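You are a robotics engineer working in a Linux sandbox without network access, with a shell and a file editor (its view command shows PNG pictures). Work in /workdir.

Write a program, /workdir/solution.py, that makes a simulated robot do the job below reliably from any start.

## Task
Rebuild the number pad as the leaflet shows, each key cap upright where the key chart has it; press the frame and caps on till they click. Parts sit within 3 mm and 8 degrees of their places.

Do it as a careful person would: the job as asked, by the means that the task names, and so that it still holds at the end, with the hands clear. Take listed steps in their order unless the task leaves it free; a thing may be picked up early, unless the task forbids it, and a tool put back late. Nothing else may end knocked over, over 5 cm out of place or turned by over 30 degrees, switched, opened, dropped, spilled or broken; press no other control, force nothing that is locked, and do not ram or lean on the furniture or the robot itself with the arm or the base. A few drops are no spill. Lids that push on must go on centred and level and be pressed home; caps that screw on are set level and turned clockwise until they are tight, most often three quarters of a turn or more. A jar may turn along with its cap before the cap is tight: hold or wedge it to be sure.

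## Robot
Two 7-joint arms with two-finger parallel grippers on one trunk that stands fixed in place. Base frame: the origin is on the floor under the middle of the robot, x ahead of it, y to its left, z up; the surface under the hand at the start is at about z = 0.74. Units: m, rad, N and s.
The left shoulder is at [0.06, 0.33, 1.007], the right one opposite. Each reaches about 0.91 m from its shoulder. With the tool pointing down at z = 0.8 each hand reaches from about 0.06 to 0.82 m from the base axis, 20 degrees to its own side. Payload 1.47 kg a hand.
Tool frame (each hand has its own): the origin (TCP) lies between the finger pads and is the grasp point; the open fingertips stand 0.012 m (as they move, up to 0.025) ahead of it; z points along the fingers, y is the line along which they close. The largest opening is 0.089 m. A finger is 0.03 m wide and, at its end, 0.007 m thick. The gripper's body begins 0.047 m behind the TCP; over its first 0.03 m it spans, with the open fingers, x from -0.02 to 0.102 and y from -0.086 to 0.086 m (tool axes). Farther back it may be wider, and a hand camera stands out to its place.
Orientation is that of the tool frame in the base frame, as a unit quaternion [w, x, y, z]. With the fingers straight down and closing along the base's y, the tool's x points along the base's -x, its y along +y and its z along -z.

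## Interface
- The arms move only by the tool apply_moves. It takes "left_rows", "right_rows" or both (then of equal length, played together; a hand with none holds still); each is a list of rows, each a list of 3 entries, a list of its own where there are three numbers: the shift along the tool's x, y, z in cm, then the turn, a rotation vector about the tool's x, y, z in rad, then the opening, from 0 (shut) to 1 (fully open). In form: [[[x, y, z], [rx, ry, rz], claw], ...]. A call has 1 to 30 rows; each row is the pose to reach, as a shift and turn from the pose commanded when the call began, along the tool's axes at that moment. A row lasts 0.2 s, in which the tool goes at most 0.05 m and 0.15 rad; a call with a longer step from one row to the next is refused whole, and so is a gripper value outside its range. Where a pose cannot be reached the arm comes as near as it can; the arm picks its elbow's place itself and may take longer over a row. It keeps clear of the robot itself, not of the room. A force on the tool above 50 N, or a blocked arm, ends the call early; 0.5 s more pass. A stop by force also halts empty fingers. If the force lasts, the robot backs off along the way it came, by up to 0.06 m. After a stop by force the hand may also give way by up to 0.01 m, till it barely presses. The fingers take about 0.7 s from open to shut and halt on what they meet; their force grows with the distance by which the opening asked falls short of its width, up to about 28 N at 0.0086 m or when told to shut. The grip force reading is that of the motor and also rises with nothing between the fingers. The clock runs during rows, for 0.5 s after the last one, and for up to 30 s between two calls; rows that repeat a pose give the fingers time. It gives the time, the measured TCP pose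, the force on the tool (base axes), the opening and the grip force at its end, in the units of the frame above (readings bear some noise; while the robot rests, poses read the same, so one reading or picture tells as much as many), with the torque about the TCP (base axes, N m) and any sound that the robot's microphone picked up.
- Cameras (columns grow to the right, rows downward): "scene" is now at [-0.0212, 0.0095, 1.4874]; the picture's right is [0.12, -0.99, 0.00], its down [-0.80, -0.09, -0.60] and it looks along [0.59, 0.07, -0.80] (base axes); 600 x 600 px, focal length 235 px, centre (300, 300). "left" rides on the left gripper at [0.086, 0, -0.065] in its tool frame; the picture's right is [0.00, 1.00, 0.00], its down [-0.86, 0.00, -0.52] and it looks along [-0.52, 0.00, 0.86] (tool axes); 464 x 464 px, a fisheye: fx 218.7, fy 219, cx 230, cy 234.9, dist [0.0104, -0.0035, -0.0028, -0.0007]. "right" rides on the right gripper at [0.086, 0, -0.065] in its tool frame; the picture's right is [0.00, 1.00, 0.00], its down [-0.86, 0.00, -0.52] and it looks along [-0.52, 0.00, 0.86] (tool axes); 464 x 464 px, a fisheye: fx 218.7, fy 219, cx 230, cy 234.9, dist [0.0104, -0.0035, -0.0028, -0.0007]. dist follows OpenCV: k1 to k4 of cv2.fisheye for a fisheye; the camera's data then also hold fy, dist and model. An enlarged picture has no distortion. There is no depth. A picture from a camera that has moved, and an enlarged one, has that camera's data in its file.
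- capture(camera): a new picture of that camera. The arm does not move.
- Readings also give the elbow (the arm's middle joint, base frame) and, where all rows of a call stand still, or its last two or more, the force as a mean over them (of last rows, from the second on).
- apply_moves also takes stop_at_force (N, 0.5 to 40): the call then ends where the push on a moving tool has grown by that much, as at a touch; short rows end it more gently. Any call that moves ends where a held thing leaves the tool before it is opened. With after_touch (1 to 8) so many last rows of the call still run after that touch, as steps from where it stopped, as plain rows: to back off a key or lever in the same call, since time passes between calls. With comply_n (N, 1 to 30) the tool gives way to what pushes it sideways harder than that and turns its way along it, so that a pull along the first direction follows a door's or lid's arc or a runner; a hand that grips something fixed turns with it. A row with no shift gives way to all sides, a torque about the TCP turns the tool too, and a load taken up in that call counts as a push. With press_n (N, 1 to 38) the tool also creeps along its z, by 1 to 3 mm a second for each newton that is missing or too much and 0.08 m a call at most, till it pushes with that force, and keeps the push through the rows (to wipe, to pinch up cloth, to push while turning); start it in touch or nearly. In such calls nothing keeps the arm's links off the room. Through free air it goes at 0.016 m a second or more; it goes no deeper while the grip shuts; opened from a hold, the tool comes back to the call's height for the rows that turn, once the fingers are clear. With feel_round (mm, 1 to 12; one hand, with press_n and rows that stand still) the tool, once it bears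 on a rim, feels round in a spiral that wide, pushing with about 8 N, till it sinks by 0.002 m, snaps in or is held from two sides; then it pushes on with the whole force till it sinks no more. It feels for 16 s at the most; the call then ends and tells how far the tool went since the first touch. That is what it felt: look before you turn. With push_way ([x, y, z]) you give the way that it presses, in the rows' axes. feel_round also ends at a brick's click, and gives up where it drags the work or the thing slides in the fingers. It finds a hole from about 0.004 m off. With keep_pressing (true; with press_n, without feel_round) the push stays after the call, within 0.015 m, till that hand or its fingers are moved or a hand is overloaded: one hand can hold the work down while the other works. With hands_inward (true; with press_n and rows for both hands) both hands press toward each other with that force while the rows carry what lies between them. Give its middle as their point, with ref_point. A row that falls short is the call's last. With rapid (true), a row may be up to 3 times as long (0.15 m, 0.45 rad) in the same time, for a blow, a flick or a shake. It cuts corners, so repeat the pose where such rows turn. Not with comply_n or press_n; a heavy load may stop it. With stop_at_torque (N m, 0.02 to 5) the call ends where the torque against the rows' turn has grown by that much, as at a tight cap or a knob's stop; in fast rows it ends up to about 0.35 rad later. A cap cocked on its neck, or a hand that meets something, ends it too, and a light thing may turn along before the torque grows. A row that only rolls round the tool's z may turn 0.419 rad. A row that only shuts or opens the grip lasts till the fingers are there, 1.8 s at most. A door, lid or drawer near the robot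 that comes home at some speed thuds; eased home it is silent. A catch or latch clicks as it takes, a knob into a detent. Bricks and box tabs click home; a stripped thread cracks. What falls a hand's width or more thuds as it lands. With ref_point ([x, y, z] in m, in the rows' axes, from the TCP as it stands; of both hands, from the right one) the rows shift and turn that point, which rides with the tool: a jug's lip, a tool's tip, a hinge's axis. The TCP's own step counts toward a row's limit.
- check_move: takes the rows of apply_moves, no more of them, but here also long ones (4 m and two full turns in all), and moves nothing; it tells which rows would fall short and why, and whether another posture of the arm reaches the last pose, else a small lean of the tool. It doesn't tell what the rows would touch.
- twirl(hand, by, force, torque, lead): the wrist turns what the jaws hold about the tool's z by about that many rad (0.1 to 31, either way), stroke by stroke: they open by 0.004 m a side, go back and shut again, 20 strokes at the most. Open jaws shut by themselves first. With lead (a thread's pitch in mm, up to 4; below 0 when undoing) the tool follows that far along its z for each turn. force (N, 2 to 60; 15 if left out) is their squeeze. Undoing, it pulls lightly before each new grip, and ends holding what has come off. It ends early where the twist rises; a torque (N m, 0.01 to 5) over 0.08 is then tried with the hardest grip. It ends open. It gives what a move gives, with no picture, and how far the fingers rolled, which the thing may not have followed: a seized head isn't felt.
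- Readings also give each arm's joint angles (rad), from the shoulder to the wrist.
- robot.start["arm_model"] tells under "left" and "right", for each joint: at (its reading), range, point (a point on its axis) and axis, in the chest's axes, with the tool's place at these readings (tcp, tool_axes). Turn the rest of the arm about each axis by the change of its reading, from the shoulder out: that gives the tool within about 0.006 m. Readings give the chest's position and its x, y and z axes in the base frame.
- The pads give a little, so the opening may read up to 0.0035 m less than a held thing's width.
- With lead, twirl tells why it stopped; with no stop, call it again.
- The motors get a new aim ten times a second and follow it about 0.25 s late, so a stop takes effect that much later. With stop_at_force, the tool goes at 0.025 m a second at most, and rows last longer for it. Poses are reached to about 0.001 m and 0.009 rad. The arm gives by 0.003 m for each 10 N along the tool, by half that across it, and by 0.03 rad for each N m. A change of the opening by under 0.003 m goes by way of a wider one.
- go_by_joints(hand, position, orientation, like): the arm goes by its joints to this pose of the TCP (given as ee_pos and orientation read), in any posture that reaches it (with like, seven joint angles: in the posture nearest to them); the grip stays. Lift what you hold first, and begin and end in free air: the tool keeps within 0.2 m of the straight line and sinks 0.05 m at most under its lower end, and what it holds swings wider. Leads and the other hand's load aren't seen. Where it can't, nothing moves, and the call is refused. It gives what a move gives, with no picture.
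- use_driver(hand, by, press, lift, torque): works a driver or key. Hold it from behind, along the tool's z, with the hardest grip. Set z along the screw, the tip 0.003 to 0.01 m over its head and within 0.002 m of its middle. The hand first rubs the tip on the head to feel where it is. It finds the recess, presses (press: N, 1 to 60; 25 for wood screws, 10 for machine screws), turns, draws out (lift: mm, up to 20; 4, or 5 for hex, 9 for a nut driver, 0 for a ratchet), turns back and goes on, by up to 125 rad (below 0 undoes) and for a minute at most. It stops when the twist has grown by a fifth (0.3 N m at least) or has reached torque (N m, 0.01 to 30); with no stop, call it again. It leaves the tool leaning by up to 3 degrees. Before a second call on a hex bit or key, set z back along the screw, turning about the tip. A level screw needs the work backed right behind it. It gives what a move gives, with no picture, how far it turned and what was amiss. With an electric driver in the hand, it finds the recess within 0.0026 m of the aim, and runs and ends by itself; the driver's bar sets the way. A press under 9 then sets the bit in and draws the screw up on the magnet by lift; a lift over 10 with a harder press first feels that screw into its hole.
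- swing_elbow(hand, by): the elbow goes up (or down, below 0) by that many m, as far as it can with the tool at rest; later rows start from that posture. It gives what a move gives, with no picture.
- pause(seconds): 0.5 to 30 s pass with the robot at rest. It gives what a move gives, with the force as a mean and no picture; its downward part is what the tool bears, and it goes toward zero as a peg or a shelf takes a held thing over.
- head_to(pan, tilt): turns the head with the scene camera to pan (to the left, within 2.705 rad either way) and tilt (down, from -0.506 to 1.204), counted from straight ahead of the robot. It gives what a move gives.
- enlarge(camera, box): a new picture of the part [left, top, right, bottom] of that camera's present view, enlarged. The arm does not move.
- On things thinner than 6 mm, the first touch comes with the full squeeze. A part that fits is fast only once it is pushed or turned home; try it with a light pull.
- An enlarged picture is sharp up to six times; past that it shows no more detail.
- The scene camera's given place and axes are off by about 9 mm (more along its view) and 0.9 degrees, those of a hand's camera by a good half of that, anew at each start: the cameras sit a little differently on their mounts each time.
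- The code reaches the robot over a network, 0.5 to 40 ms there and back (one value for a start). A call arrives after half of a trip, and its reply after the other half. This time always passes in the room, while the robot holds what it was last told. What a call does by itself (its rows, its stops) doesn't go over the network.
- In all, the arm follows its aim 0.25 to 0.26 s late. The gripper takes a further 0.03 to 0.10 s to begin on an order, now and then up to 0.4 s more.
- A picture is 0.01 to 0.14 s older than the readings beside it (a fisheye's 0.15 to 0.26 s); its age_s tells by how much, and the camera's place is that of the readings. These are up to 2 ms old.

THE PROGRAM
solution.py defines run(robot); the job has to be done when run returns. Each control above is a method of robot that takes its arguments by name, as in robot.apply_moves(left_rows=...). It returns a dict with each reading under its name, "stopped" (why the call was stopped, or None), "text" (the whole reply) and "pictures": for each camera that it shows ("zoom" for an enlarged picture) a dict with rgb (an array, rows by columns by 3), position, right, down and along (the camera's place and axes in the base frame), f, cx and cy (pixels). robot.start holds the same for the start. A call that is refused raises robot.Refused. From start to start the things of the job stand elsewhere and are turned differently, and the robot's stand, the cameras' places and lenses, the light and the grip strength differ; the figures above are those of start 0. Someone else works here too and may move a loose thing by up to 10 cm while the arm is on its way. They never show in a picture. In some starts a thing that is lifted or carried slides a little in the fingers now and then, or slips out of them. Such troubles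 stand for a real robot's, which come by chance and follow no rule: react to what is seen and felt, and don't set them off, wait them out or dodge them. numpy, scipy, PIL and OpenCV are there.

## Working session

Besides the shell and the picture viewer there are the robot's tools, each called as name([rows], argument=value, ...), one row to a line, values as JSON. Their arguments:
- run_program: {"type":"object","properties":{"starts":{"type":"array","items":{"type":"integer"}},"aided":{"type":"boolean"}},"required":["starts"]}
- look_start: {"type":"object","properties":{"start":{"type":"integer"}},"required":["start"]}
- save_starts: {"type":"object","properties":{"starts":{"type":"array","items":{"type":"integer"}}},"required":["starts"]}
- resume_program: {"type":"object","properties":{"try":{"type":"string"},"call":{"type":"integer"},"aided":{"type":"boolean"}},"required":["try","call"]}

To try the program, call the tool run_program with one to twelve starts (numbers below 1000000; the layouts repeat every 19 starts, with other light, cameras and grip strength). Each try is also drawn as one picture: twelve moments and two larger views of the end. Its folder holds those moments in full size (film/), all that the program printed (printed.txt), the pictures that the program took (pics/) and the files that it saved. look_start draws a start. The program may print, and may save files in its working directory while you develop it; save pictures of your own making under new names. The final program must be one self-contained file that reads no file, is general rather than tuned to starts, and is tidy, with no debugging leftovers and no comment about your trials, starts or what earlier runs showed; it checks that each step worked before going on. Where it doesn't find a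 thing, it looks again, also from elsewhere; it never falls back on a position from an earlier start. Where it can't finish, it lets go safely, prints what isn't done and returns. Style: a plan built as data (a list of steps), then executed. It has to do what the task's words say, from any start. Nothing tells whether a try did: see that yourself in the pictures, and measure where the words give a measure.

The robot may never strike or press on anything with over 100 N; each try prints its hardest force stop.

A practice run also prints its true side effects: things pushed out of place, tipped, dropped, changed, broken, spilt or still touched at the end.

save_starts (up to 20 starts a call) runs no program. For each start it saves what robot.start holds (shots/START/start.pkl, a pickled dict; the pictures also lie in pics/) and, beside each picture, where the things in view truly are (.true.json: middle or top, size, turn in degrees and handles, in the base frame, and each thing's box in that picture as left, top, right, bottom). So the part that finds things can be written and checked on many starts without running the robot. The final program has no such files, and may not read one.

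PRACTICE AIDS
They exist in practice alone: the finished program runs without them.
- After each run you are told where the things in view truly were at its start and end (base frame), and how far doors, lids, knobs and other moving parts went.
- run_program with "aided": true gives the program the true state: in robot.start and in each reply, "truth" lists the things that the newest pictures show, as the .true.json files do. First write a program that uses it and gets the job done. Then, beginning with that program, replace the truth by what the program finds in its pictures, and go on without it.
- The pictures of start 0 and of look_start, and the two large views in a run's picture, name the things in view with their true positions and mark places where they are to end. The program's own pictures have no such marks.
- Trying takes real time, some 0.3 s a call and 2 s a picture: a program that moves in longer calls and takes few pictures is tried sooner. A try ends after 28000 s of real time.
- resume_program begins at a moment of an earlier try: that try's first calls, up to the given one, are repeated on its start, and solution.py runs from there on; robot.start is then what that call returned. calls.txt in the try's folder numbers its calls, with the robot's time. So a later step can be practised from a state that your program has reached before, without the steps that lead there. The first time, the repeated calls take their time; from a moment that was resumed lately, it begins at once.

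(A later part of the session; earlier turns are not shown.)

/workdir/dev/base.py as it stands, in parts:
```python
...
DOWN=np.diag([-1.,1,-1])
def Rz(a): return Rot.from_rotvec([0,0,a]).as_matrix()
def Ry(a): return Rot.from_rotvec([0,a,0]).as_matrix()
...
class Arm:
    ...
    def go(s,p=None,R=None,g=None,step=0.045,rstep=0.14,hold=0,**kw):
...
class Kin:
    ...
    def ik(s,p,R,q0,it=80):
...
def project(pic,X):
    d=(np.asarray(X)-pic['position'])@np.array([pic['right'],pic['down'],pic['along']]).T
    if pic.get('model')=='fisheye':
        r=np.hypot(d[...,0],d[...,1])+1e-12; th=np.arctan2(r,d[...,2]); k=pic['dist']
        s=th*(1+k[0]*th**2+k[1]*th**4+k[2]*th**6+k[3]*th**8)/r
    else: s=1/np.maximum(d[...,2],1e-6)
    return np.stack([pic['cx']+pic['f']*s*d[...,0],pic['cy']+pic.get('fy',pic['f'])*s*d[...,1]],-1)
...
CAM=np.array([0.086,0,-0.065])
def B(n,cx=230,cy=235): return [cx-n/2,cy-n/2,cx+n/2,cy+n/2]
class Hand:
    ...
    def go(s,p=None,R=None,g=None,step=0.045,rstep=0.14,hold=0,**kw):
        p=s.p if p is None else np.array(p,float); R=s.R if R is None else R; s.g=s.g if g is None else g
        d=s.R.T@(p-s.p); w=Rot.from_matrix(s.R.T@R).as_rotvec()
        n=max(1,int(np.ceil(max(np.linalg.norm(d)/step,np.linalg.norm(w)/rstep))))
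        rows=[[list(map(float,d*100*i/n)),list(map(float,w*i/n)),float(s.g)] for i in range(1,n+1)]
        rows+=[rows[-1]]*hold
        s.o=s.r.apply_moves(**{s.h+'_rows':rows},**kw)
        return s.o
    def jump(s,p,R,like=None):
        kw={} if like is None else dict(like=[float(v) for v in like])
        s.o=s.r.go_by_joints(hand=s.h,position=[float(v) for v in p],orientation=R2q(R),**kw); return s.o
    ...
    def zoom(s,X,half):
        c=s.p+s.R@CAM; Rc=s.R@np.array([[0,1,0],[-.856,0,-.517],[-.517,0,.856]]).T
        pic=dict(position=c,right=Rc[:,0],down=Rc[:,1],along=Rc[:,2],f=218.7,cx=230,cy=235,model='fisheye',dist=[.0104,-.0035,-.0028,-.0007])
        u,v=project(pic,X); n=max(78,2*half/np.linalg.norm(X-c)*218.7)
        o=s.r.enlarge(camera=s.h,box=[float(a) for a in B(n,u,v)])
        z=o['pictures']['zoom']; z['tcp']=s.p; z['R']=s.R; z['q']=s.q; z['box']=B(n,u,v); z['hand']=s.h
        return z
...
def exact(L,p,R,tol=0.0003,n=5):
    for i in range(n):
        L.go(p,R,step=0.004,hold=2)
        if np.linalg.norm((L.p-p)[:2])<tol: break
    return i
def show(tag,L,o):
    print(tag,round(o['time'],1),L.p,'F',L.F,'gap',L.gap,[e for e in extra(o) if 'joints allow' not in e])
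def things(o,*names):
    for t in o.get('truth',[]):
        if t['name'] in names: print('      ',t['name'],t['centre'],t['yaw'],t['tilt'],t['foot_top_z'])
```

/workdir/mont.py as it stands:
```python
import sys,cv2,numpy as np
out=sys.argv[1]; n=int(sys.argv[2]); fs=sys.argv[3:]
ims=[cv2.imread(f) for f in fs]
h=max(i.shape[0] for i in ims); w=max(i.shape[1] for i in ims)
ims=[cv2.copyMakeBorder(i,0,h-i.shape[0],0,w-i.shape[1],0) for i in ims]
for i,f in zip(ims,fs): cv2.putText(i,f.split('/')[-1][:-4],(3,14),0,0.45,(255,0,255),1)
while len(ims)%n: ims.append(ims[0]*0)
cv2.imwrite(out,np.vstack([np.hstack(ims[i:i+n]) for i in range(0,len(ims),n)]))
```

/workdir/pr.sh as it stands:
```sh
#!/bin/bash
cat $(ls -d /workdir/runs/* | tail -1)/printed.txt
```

resume_program(try="008_start0", call=46, aided=true)

```text
start 0: the program ran to its end; ended at 160 s after 70 calls; force stops 0; side effects: none; picture: runs/009_start0/film.png
truly, at the start (base frame, m): keypad case middle [0.614, 0.051, 0.753], turned -101.0 degrees; switch board middle [0.631, 0.184, 0.746], turned -85.0 degrees; top frame middle [0.549, 0.303, 0.752], turned 105.0 degrees; key cap middle [0.631, -0.082, 0.746], turned -151.0 degrees; key cap middle [0.376, 0.048, 0.746], turned -123.0 degrees; key cap middle [0.729, -0.062, 0.746], turned 35.0 degrees; key cap middle [0.441, -0.023, 0.746], turned 64.0 degrees; key cap middle [0.581, -0.043, 0.746], turned -78.0 degrees; key cap middle [0.746, 0.159, 0.746], turned 175.0 degrees; key cap middle [0.448, -0.167, 0.746], turned 141.0 degrees; key cap middle [0.701, -0.127, 0.746], turned -107.0 degrees; key cap middle [0.519, -0.158, 0.746], turned 81.0 degrees; key cap middle [0.684, -0.185, 0.746], turned 37.0 degrees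; key cap middle [0.444, 0.059, 0.746], turned -155.0 degrees; key cap middle [0.467, 0.178, 0.746], turned -4.0 degrees; key cap middle [0.584, -0.123, 0.746], turned 78.0 degrees
truly, at the end (base frame, m): keypad case middle [0.614, 0.051, 0.753], turned -101.0 degrees; switch board middle [0.614, 0.051, 0.763], turned -100.0 degrees; top frame middle [0.614, 0.051, 0.771], turned -101.0 degrees; key cap middle [0.631, -0.082, 0.746], turned -151.0 degrees; key cap middle [0.376, 0.048, 0.746], turned -123.0 degrees; key cap middle [0.646, 0.066, 0.778], turned -101.0 degrees; key cap middle [0.581, -0.043, 0.746], turned -78.0 degrees; key cap middle [0.746, 0.159, 0.746], turned 175.0 degrees; key cap middle [0.448, -0.167, 0.746], turned 141.0 degrees; key cap middle [0.701, -0.127, 0.746], turned -107.0 degrees; key cap middle [0.519, -0.158, 0.746], turned 81.0 degrees; key cap middle [0.684, -0.185, 0.746], turned 37.0 degrees; key cap middle [0.584, 0.057, 0.778], turned -102.0 degrees; key cap middle [0.467, 0.178, 0.746], turned -4.0 degrees; key cap middle [0.584, -0.123, 0.746], turned 78.0 degrees; leaflet middle [0.869, 0.16, 0.873], turned -90.0 degrees
model'])
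down 88.6 [ 0.4408 -0.0231  0.7676] F [-0.1 -0.1  0.5] gap 0.0314 []
grip 89.9 [ 0.4408 -0.0231  0.7676] F [ 0.2 -0.8  0.4] gap 0.0175 []
lift 91.3 [ 0.4408 -0.0234  0.8414] F [ 0.3 -0.3 -0.5] gap 0.0175 []
       [0.441, -0.023, 0.82] 65.0 0 [0.814, 0.827]
0.8144000000000001
0 [-0.2 -0.  -0.2  8.7  2.   4.5]
       [0.645, 0.066, 0.787] -100.0 0 [0.781, 0.794]
38.0 [ 0.8  0.1 38.8] [ 0.2 -0.3  0.1] []
37.0 [ 0.1 -0.  36.8] [ 0.5 -0.7  0.1] []
36.0 [ 0.4 -0.2 36.3] [ 0.2 -0.4 -0.6] []
35.0 [ 0.1 -0.3 33.7] [-0.2  0.3 -0.1] []
34.0 [ 0.1 -0.1 33.7] [-0.9  0.1 -0.9] []
33.0 [ 0.1 -0.2 33.7] [ 0.6  0.2 -0.2] []
32.0 [-0.7  0.4 32. ] [ 1.6 -2.3  0.3] []
31.0 [ 0.3  0.1 31.8] [-0.6 -1.7  2.1] []
30.0 [-0.  -0.  30.8] [ 3.  -0.8  2.7] ['heard: snap']
29.0 [-0.   0.2 30.8] [-1.1 -0.5  6.7] []
28.0 [ 0.3  0.1 30.8] [-4.5  2.1 11.5] []
27.0 [ 0.1 -0.  30.8] [-6.4  1.3 16.4] []
26.0 [ 0.1 -0.  30.6] [-8.4  3.4 22.6] []
       [0.646, 0.066, 0.778] -101.0 0 [0.771, 0.784]
open 114.7 [0.6454 0.0656 0.7982] F [-1.7 -0.2 -0.5] gap 0.0221 []
up 116.2 [0.6461 0.0657 0.8328] F [ 0.6 -0.2 -1.2] gap 0.0221 []
       [0.645, 0.066, 0.778] -101.0 0 [0.771, 0.784]
down 126.2 [0.4433 0.0589 0.773 ] F [ 0.3 -0.7 -0.3] gap 0.0309 []
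grip 127.7 [0.4434 0.0588 0.7731] F [-0.2 -0.1 -0.3] gap 0.0158 []
lift 129.0 [0.4431 0.0609 0.8414] F [-0.3  0.1  0.4] gap 0.0158 []
       [0.444, 0.061, 0.815] -154.0 0 [0.809, 0.822]
0.8089000000000001
4 [ 0.5 -0.  -0.9 -1.5 -1.3  7.4]
       [0.584, 0.058, 0.787] -100.0 0 [0.78, 0.794]
touch 139.3 [0.5822 0.0566 0.8078] F [-0.6 -0.1  0.2] gap 0.0158 []
[-1.4 -0.5 34.7 -1.5 -1.3 -2.6]
       [0.582, 0.057, 0.782] -101.0 0 [0.775, 0.788]
open 140.8 [0.5823 0.0567 0.8079] F [ 0.3  0.2 -0.9] gap 0.022 []
up 142.3 [0.5838 0.0581 0.8517] F [-0.2 -1.4 -0.1] gap 0.022 []
       [0.584, 0.057, 0.779] -103.0 0 [0.772, 0.785]
50.0 [ 0.4 -0.5 50.7] [ 0.  -0.3  0.7] []
49.0 [-0.5  0.6 48.5] [ 0.4 -0.4  0.1] []
48.0 [-0.2 -0.9 48.4] [-0.1 -0.2  1. ] []
47.0 [-0.3  0.2 47.1] [0.1 0.5 0.1] []
46.0 [ 0.6 -0.  45.9] [-0.5  0.5  0. ] []
45.0 [-0.3 -0.8 45.3] [-0.2  0.2  1.5] []
44.0 [-0.4 -0.3 44.8] [-0.1 -0.7  2.6] []
43.0 [ 0.6  1.  44.2] [-0.9  0.2  3.5] ['heard: snap']
42.0 [ 0.4  1.1 44.1] [-2.6  1.8  7.9] []
41.0 [ 0.5  1.1 44. ] [-4.2  3.2 10.4] []
40.0 [ 0.6  0.9 43.9] [-5.6  4.7 17.1] []
39.0 [ 0.8  0.8 43.8] [-11.2   7.   26.1] []
up 159.9 [0.5807 0.0528 0.8286] F [ 0.8 -0.4 -0.2] gap 0.0358 []
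       [0.584, 0.057, 0.778] -102.0 0 [0.771, 0.784]
```

```bash
cd /workdir; ./pr.sh | cut -c1-220 | head -50; d=$(ls -d runs/* | tail -1); python3 mont.py /tmp/m.png 3 $(ls $d/pics/*zoom.png | sort | tail -9)
```

```text
dict_keys(['stopped', 'text', 'time', 'left_ee_pos', 'left_orientation', 'left_wrist_force', 'left_torque', 'left_finger_gap', 'left_gripper_force', 'left_joint angles', 'left_elbow', 'right_ee_pos', 'right_orientation',
down 88.6 [ 0.4408 -0.0231  0.7676] F [-0.1 -0.1  0.5] gap 0.0314 []
grip 89.9 [ 0.4408 -0.0231  0.7676] F [ 0.2 -0.8  0.4] gap 0.0175 []
lift 91.3 [ 0.4408 -0.0234  0.8414] F [ 0.3 -0.3 -0.5] gap 0.0175 []
       [0.441, -0.023, 0.82] 65.0 0 [0.814, 0.827]
0.8144000000000001
0 [-0.2 -0.  -0.2  8.7  2.   4.5]
       [0.645, 0.066, 0.787] -100.0 0 [0.781, 0.794]
38.0 [ 0.8  0.1 38.8] [ 0.2 -0.3  0.1] []
37.0 [ 0.1 -0.  36.8] [ 0.5 -0.7  0.1] []
36.0 [ 0.4 -0.2 36.3] [ 0.2 -0.4 -0.6] []
35.0 [ 0.1 -0.3 33.7] [-0.2  0.3 -0.1] []
34.0 [ 0.1 -0.1 33.7] [-0.9  0.1 -0.9] []
33.0 [ 0.1 -0.2 33.7] [ 0.6  0.2 -0.2] []
32.0 [-0.7  0.4 32. ] [ 1.6 -2.3  0.3] []
31.0 [ 0.3  0.1 31.8] [-0.6 -1.7  2.1] []
30.0 [-0.  -0.  30.8] [ 3.  -0.8  2.7] ['heard: snap']
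29.0 [-0.   0.2 30.8] [-1.1 -0.5  6.7] []
28.0 [ 0.3  0.1 30.8] [-4.5  2.1 11.5] []
27.0 [ 0.1 -0.  30.8] [-6.4  1.3 16.4] []
26.0 [ 0.1 -0.  30.6] [-8.4  3.4 22.6] []
       [0.646, 0.066, 0.778] -101.0 0 [0.771, 0.784]
open 114.7 [0.6454 0.0656 0.7982] F [-1.7 -0.2 -0.5] gap 0.0221 []
up 116.2 [0.6461 0.0657 0.8328] F [ 0.6 -0.2 -1.2] gap 0.0221 []
       [0.645, 0.066, 0.778] -101.0 0 [0.771, 0.784]
down 126.2 [0.4433 0.0589 0.773 ] F [ 0.3 -0.7 -0.3] gap 0.0309 []
grip 127.7 [0.4434 0.0588 0.7731] F [-0.2 -0.1 -0.3] gap 0.0158 []
lift 129.0 [0.4431 0.0609 0.8414] F [-0.3  0.1  0.4] gap 0.0158 []
       [0.444, 0.061, 0.815] -154.0 0 [0.809, 0.822]
0.8089000000000001
4 [ 0.5 -0.  -0.9 -1.5 -1.3  7.4]
       [0.584, 0.058, 0.787] -100.0 0 [0.78, 0.794]
touch 139.3 [0.5822 0.0566 0.8078] F [-0.6 -0.1  0.2] gap 0.0158 []
[-1.4 -0.5 34.7 -1.5 -1.3 -2.6]
       [0.582, 0.057, 0.782] -101.0 0 [0.775, 0.788]
open 140.8 [0.5823 0.0567 0.8079] F [ 0.3  0.2 -0.9] gap 0.022 []
up 142.3 [0.5838 0.0581 0.8517] F [-0.2 -1.4 -0.1] gap 0.022 []
       [0.584, 0.057, 0.779] -103.0 0 [0.772, 0.785]
50.0 [ 0.4 -0.5 50.7] [ 0.  -0.3  0.7] []
49.0 [-0.5  0.6 48.5] [ 0.4 -0.4  0.1] []
48.0 [-0.2 -0.9 48.4] [-0.1 -0.2  1. ] []
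47.0 [-0.3  0.2 47.1] [0.1 0.5 0.1] []
46.0 [ 0.6 -0.  45.9] [-0.5  0.5  0. ] []
45.0 [-0.3 -0.8 45.3] [-0.2  0.2  1.5] []
44.0 [-0.4 -0.3 44.8] [-0.1 -0.7  2.6] []
43.0 [ 0.6  1.  44.2] [-0.9  0.2  3.5] ['heard: snap']
42.0 [ 0.4  1.1 44.1] [-2.6  1.8  7.9] []
41.0 [ 0.5  1.1 44. ] [-4.2  3.2 10.4] []
40.0 [ 0.6  0.9 43.9] [-5.6  4.7 17.1] []
39.0 [ 0.8  0.8 43.8] [-11.2   7.   26.1] []
```

View /tmp/m.png

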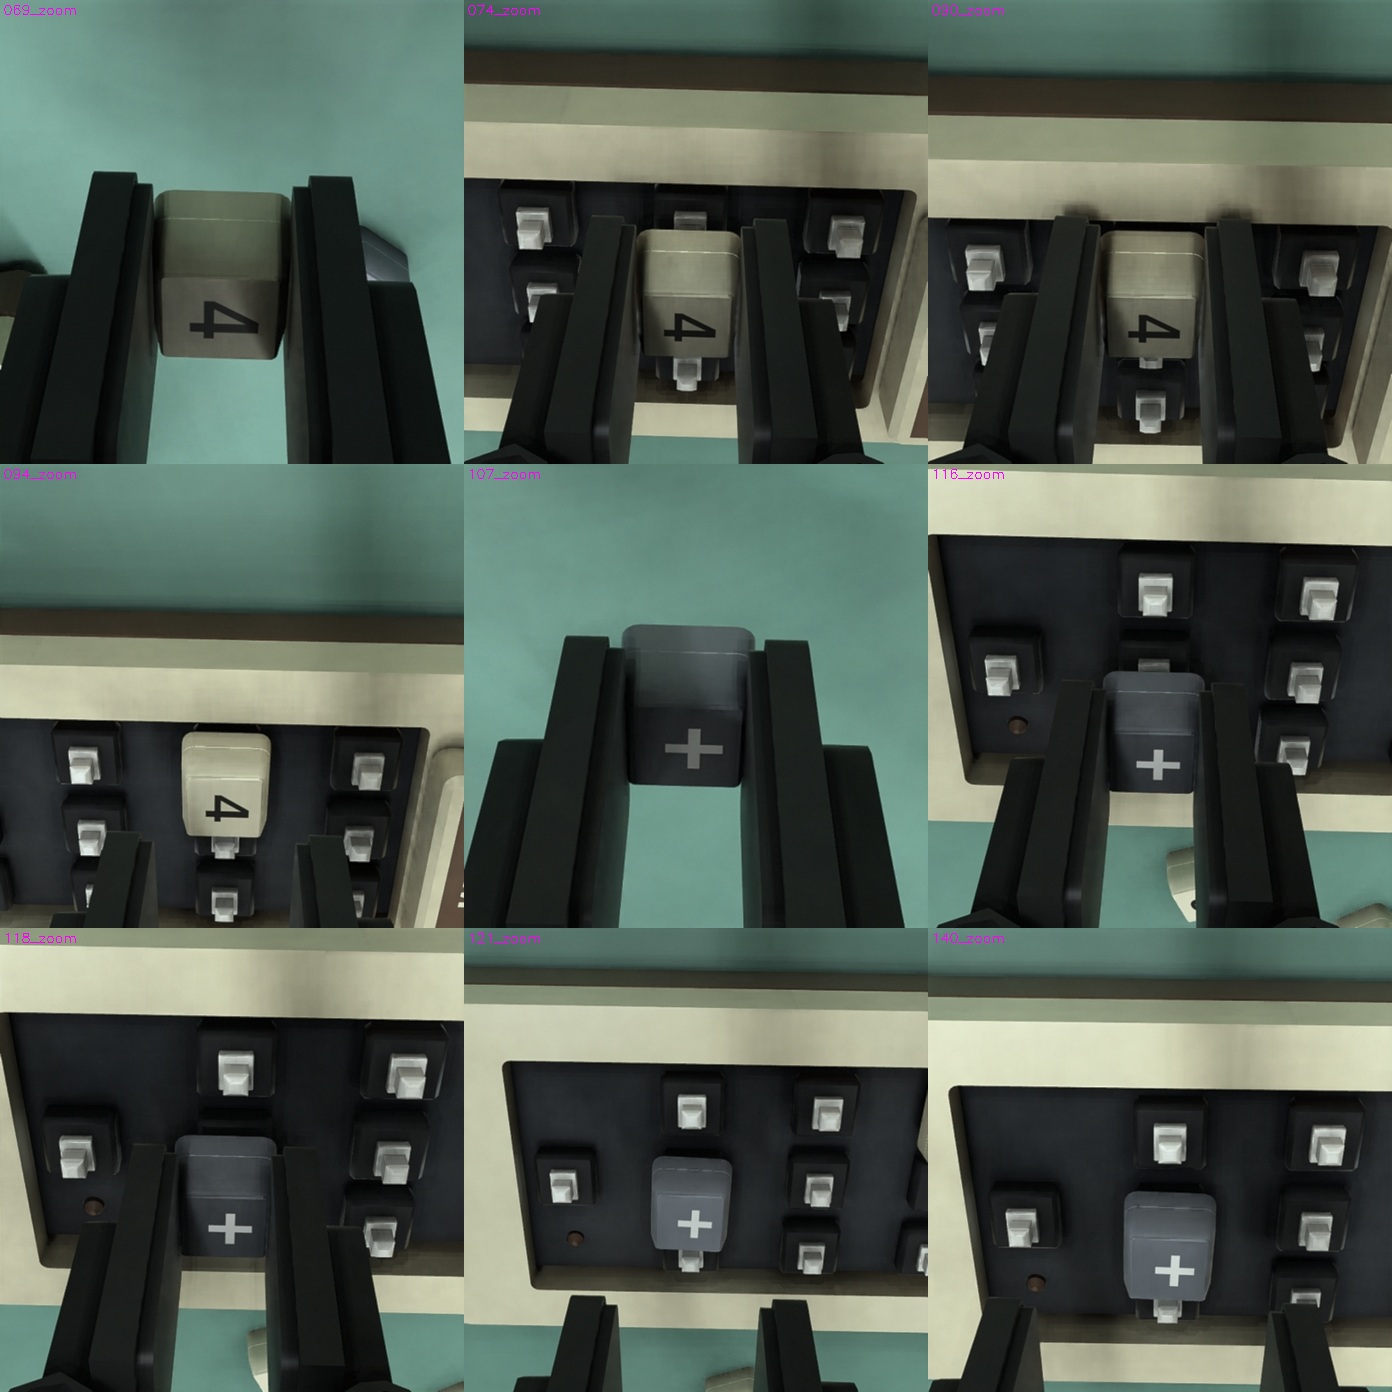

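```bash
cd /workdir; cat dev/base.py > solution.py; cat >> solution.py <<'E'
def run(robot):
    t0=_time.time()
    L=Hand(robot,'left'); Q=Hand(robot,'right')
    R=Rz(0.5)@DOWN; p=np.array([0.3,-0.28,1.05])
    Q.jump(p,R,Q.k.ik(p,R,[-1,-0.8,0.75,2.17,0.5,1.6,2.7]))
    T=0.7406; d=np.array([-0.0003,-0.0006,0]); up=np.array([0,0,1.])
    caps=[t for t in robot.start['truth'] if t['name']=='key cap']
    pics=[]
    for t in caps:
        X=np.array(t['centre'][:2]+[0.754]); H=L if X[1]>-0.13 and np.hypot(X[0]-.06,X[1]-.33)<0.75 else None
        for k in range(2):
            a=np.arctan2(X[1]-.33,X[0]-.06); r=np.hypot(X[0]-.06,X[1]-.33)
            R=Rz(a+(0.6,-0.6)[k])@DOWN
            cam=X+up*0.16-Rz(a)@[max(0.02,r-0.6),0,0]
            p=cam-R@CAM
            like=L.k.ik(p,R,[0.9,0.6,-0.6,1.7,0.4,1.0,0])
            try: L.jump(p,R,like)
            except robot.Refused as e: print('refused',X,e); continue
            L.o=robot.pause(seconds=0.5)
            z=L.zoom(X,0.02); z['truth']=t; pics.append(z)
            break
    pickle.dump(pics,open('caps.pkl','wb'))
    print('real',_time.time()-t0,L.o['time'])
    cy=np.radians(-100.4); case=np.array([.6119,.0526,T])+Rz(cy)@[0,.0021,0]+d
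    fy=np.radians(105.53); fr=np.array([.5488,.3041,T])+d
    G=Rz(np.pi/2)@DOWN
    for name,c,yaw,dst in (('top frame',fr,fy+np.pi,[0,0,0]),('keypad case',case,cy,[-0.085,0.01,0])):
        R=Rz(yaw)@G; z=0.012+0.002
        L.jump(c+up*0.08,R,L.k.ik(c+up*0.08,R,[1.3,0.8,-1.2,1.6,0.8,1.0,2.8])); print(L.q)
        for e in (0,0.0008,-0.0008,0.0016,-0.0016,0):
            p=c+R[:,1]*e
            L.go(p+up*(z+0.025),R,g=1); exact(L,p+up*(z+0.025),R); o=L.go(p+up*z,R,step=0.002,stop_at_force=3); show(f'down {e}',L,o); print('   ',R.T@(L.p-c-up*z)*1000)
        o=L.go(g=0,hold=2); show('grip',L,o)
        o=L.go(c+up*0.06,R,step=0.01); o=L.o=robot.pause(seconds=1); show('lift',L,o)
        o=robot.capture(camera='left'); things(o,name)
        c=c+dst
        L.go(c+up*0.06,R,step=0.01); o=L.go(c+up*(z-0.003),R,step=0.002,stop_at_force=4); show('set',L,o)
        o=L.go(g=1,hold=3); o=L.go(c+up*0.1,R,step=0.01); show('up',L,o)
        o=robot.capture(camera='left'); things(o,name)
    p=np.array([0.42,0.1,1.25]); R=Rz(np.pi)@Ry(1.0)@DOWN
    L.jump(p,R,L.k.ik(p,R,[0.3,-0.2,0,2,0,0.3,0]))
    for g in (1,0.3):
        L.go(g=g,hold=4); o=robot.capture(camera='scene'); s=o['pictures']['scene']; u,v=project(s,L.p-L.R[:,2]*0.07)
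        o=robot.enlarge(camera='scene',box=[float(a) for a in B(200,u,v)]); z=o['pictures']['zoom']; z['tcp']=L.p; z['R']=L.R; pickle.dump(z,open(f'grip{g}.pkl','wb'))
    print([t for t in o['truth']+robot.capture(camera='scene')['truth'] if t['name'] not in ('key cap',)])
    print('real',_time.time()-t0,L.o['time'])
E
```

```text
(no output)
```

run_program(starts=[0], aided=true)

```text
start 0: the program ran to its end; ended at 188 s after 140 calls; force stops 0; side effects: none; picture: runs/010_start0/film.png
truly, at the start (base frame, m): keypad case middle [0.614, 0.051, 0.753], turned -101.0 degrees; switch board middle [0.631, 0.184, 0.746], turned -85.0 degrees; top frame middle [0.549, 0.303, 0.752], turned 105.0 degrees; key cap middle [0.631, -0.082, 0.746], turned -151.0 degrees; key cap middle [0.376, 0.048, 0.746], turned -123.0 degrees; key cap middle [0.729, -0.062, 0.746], turned 35.0 degrees; key cap middle [0.441, -0.023, 0.746], turned 64.0 degrees; key cap middle [0.581, -0.043, 0.746], turned -78.0 degrees; key cap middle [0.746, 0.159, 0.746], turned 175.0 degrees; key cap middle [0.448, -0.167, 0.746], turned 141.0 degrees; key cap middle [0.701, -0.127, 0.746], turned -107.0 degrees; key cap middle [0.519, -0.158, 0.746], turned 81.0 degrees; key cap middle [0.684, -0.185, 0.746], turned 37.0 degrees; key cap middle [0.444, 0.059, 0.746], turned -155.0 degrees; key cap middle [0.467, 0.178, 0.746], turned -4.0 degrees; key cap middle [0.584, -0.123, 0.746], turned 78.0 degrees
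truly, at the end (base frame, m): keypad case middle [0.693, 0.143, 0.753], turned -135.0 degrees; switch board middle [0.692, 0.266, 0.746], turned -96.0 degrees; top frame middle [0.552, 0.331, 0.752], turned 105.0 degrees; key cap middle [0.631, -0.082, 0.746], turned -151.0 degrees; key cap middle [0.376, 0.048, 0.746], turned -123.0 degrees; key cap middle [0.729, -0.062, 0.746], turned 35.0 degrees; key cap middle [0.441, -0.023, 0.746], turned 64.0 degrees; key cap middle [0.581, -0.043, 0.746], turned -78.0 degrees; key cap middle [0.751, 0.164, 0.746], turned 172.0 degrees; key cap middle [0.448, -0.167, 0.746], turned 141.0 degrees; key cap middle [0.701, -0.127, 0.746], turned -107.0 degrees; key cap middle [0.519, -0.158, 0.746], turned 81.0 degrees; key cap middle [0.684, -0.185, 0.746], turned 37.0 degrees; key cap middle [0.444, 0.059, 0.746], turned -155.0 degrees; key cap middle [0.467, 0.178, 0.746], turned -4.0 degrees; key cap middle [0.584, -0.123, 0.746], turned 78.0 degrees
  top frame [0.552, 0.334, 0.752] 102.0 0 [0.74, 0.765]
set 108.7 [0.5482 0.3038 0.7774] F [0.1 0.  0.5] gap 0.0 ["stopped in row 14 (left hand): the force on the tool changed by as much as was asked; the commanded pose now lies on the row's line, as far along as the tool got"]
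up 112.5 [0.5489 0.303  0.8413] F [0.2 0.7 0. ] gap 0.0885 []
       top frame [0.552, 0.331, 0.752] 105.0 0 [0.74, 0.765]
[ 1.187  1.    -1.073  1.484  0.915  1.211  2.939]
down 0 125.0 [0.6135 0.0517 0.7554] F [-0.4  0.6  0.1] gap 0.0885 []
    [ 0.1771  0.0479 -0.8   ]
down 0.0008 131.1 [0.6139 0.0526 0.754 ] F [-0.4  0.1 -0.2] gap 0.0885 []
    [-0.0539  1.0053  0.6   ]
down -0.0008 140.5 [0.6135 0.0512 0.7544] F [0.4 0.2 0.8] gap 0.0885 []
    [ 0.0868 -0.4439  0.2   ]
down 0.0016 146.8 [0.6135 0.0543 0.7542] F [ 0.7 -0.1 -0.2] gap 0.0885 []
    [0.6464 2.6052 0.4   ]
down -0.0016 156.2 [0.6133 0.0492 0.7539] F [ 0.7 -0.6  0.1] gap 0.0885 []
    [-0.0775 -2.4471  0.7   ]
down 0 163.4 [0.6127 0.0523 0.7537] F [0.3 0.4 0.1] gap 0.0885 []
    [1.0722 0.4936 0.9   ]
grip 166.3 [0.6161 0.0513 0.7643] F [-1.9  0.2 14.8] gap 0.0001 []
lift 168.8 [0.6115 0.0517 0.7646] F [ 0.9  0.2 -0.2] gap 0.0001 []
       keypad case [0.693, 0.143, 0.753] -135.0 0 [0.74, 0.766]
set 176.1 [0.5296 0.061  0.7643] F [-0.1 -0.1  1.2] gap 0.0001 ["stopped in row 21 (left hand): the force on the tool changed by as much as was asked; the commanded pose now lies on the row's line, as far along as the tool got"]
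up 180.9 [0.5279 0.0626 0.8401] F [-0.2  0.  -0.4] gap 0.0886 []
       keypad case [0.693, 0.143, 0.753] -135.0 0 [0.74, 0.766]
[{'name': 'keypad case', 'centre': [0.693, 0.143, 0.753], 'size': [0.086, 0.188, 0.026], 'yaw': -135.0, 'tilt': 0, 'foot_top_z': [0.74, 0.766]}, {'name': 'switch board', 'centre': [0.692, 0.266, 0.746], 'size': [0.059, 0.16, 0.011], 'yaw': -96.0, 'tilt': 0, 'foot_top_z': [0.74, 0.751]}, {'name': 'top frame', 'centre': [0.552, 0.331, 0.752], 'size': [0.086, 0.188, 0.025], 'yaw': 105.0, 'tilt': 0, 'foot_top_z': [0.74, 0.765]}, {'name': 'keypad case', 'centre': [0.693, 0.143, 0.753], 'size': [0.086, 0.188, 0.026], 'yaw': -135.0, 'tilt': 0, 'foot_top_z': [0.74, 0.766]}, {'name': 'switch board', 'centre': [0.692, 0.266, 0.746], 'size': [0.059, 0.16, 0.011], 'yaw': -96.0, 'tilt': 0, 'foot_top_z': [0.74, 0.751]}, {'name': 'top frame', 'centre': [0.552, 0.331, 0.752], 'size': [0.086, 0.188, 0.025], 'yaw': 105.0, 'tilt': 0, 'foot_top_z': [0.74, 0.765]}]
real 142.66255235671997 187.7
```

```bash
cd /workdir; ./pr.sh | cut -c1-150 | head -45; d=$(ls -d runs/* | tail -1); python3 mont.py /tmp/m.png 3 $(ls $d/pics/*_left.png | tail -n +2) $(ls $d/pics/*zoom.png | sort | tail -2)
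```

```text
real 38.23615884780884 41.3
[ 1.197  0.74  -1.26   2.089  0.869  0.995  2.876]
down 0 56.9 [0.5486 0.3042 0.765 ] F [0.5 0.1 0.5] gap 0.0884 ["stopped in row 10 (left hand): the force on the tool changed by as much as was asked; 
    [ -0.2838   0.6477 -10.4   ]
down 0.0008 63.3 [0.548  0.3038 0.7652] F [ 0.3 -0.8  0.4] gap 0.0884 ["stopped in row 9 (left hand): the force on the tool changed by as much as was 
    [  0.4014   0.4229 -10.6   ]
down -0.0008 71.9 [0.5492 0.3022 0.7653] F [ 0.  -0.5 -0.8] gap 0.0884 ["stopped in row 9 (left hand): the force on the tool changed by as much as was
    [ -0.3264  -1.44   -10.7   ]
down 0.0016 80.7 [0.549  0.305  0.7652] F [-0.2  0.   0.9] gap 0.0884 ["stopped in row 10 (left hand): the force on the tool changed by as much as was
    [ -0.8834   1.3114 -10.6   ]
down -0.0016 89.3 [0.5483 0.3022 0.7654] F [-0.5  0.8  0. ] gap 0.0884 ["stopped in row 9 (left hand): the force on the tool changed by as much as was
    [  0.5408  -1.199  -10.8   ]
down 0 95.9 [0.5498 0.3039 0.7649] F [-1.1 -0.6  1.2] gap 0.0884 ["stopped in row 10 (left hand): the force on the tool changed by as much as was aske
    [ -1.3596   0.0373 -10.3   ]
grip 101.8 [0.5505 0.305  0.7691] F [0.2 0.7 7.7] gap 0.0192 []
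lift 104.6 [0.5471 0.3026 0.7968] F [0.6 0.9 0.6] gap 0.0 []
       top frame [0.552, 0.334, 0.752] 102.0 0 [0.74, 0.765]
set 108.7 [0.5482 0.3038 0.7774] F [0.1 0.  0.5] gap 0.0 ["stopped in row 14 (left hand): the force on the tool changed by as much as was asked; the c
up 112.5 [0.5489 0.303  0.8413] F [0.2 0.7 0. ] gap 0.0885 []
       top frame [0.552, 0.331, 0.752] 105.0 0 [0.74, 0.765]
[ 1.187  1.    -1.073  1.484  0.915  1.211  2.939]
down 0 125.0 [0.6135 0.0517 0.7554] F [-0.4  0.6  0.1] gap 0.0885 []
    [ 0.1771  0.0479 -0.8   ]
down 0.0008 131.1 [0.6139 0.0526 0.754 ] F [-0.4  0.1 -0.2] gap 0.0885 []
    [-0.0539  1.0053  0.6   ]
down -0.0008 140.5 [0.6135 0.0512 0.7544] F [0.4 0.2 0.8] gap 0.0885 []
    [ 0.0868 -0.4439  0.2   ]
down 0.0016 146.8 [0.6135 0.0543 0.7542] F [ 0.7 -0.1 -0.2] gap 0.0885 []
    [0.6464 2.6052 0.4   ]
down -0.0016 156.2 [0.6133 0.0492 0.7539] F [ 0.7 -0.6  0.1] gap 0.0885 []
    [-0.0775 -2.4471  0.7   ]
down 0 163.4 [0.6127 0.0523 0.7537] F [0.3 0.4 0.1] gap 0.0885 []
    [1.0722 0.4936 0.9   ]
grip 166.3 [0.6161 0.0513 0.7643] F [-1.9  0.2 14.8] gap 0.0001 []
lift 168.8 [0.6115 0.0517 0.7646] F [ 0.9  0.2 -0.2] gap 0.0001 []
       keypad case [0.693, 0.143, 0.753] -135.0 0 [0.74, 0.766]
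set 176.1 [0.5296 0.061  0.7643] F [-0.1 -0.1  1.2] gap 0.0001 ["stopped in row 21 (left hand): the force on the tool changed by as much as was asked;
up 180.9 [0.5279 0.0626 0.8401] F [-0.2  0.  -0.4] gap 0.0886 []
       keypad case [0.693, 0.143, 0.753] -135.0 0 [0.74, 0.766]
[{'name': 'keypad case', 'centre': [0.693, 0.143, 0.753], 'size': [0.086, 0.188, 0.026], 'yaw': -135.0, 'tilt': 0, 'foot_top_z': [0.74, 0.766]}, {'nam
real 142.66255235671997 187.7
```

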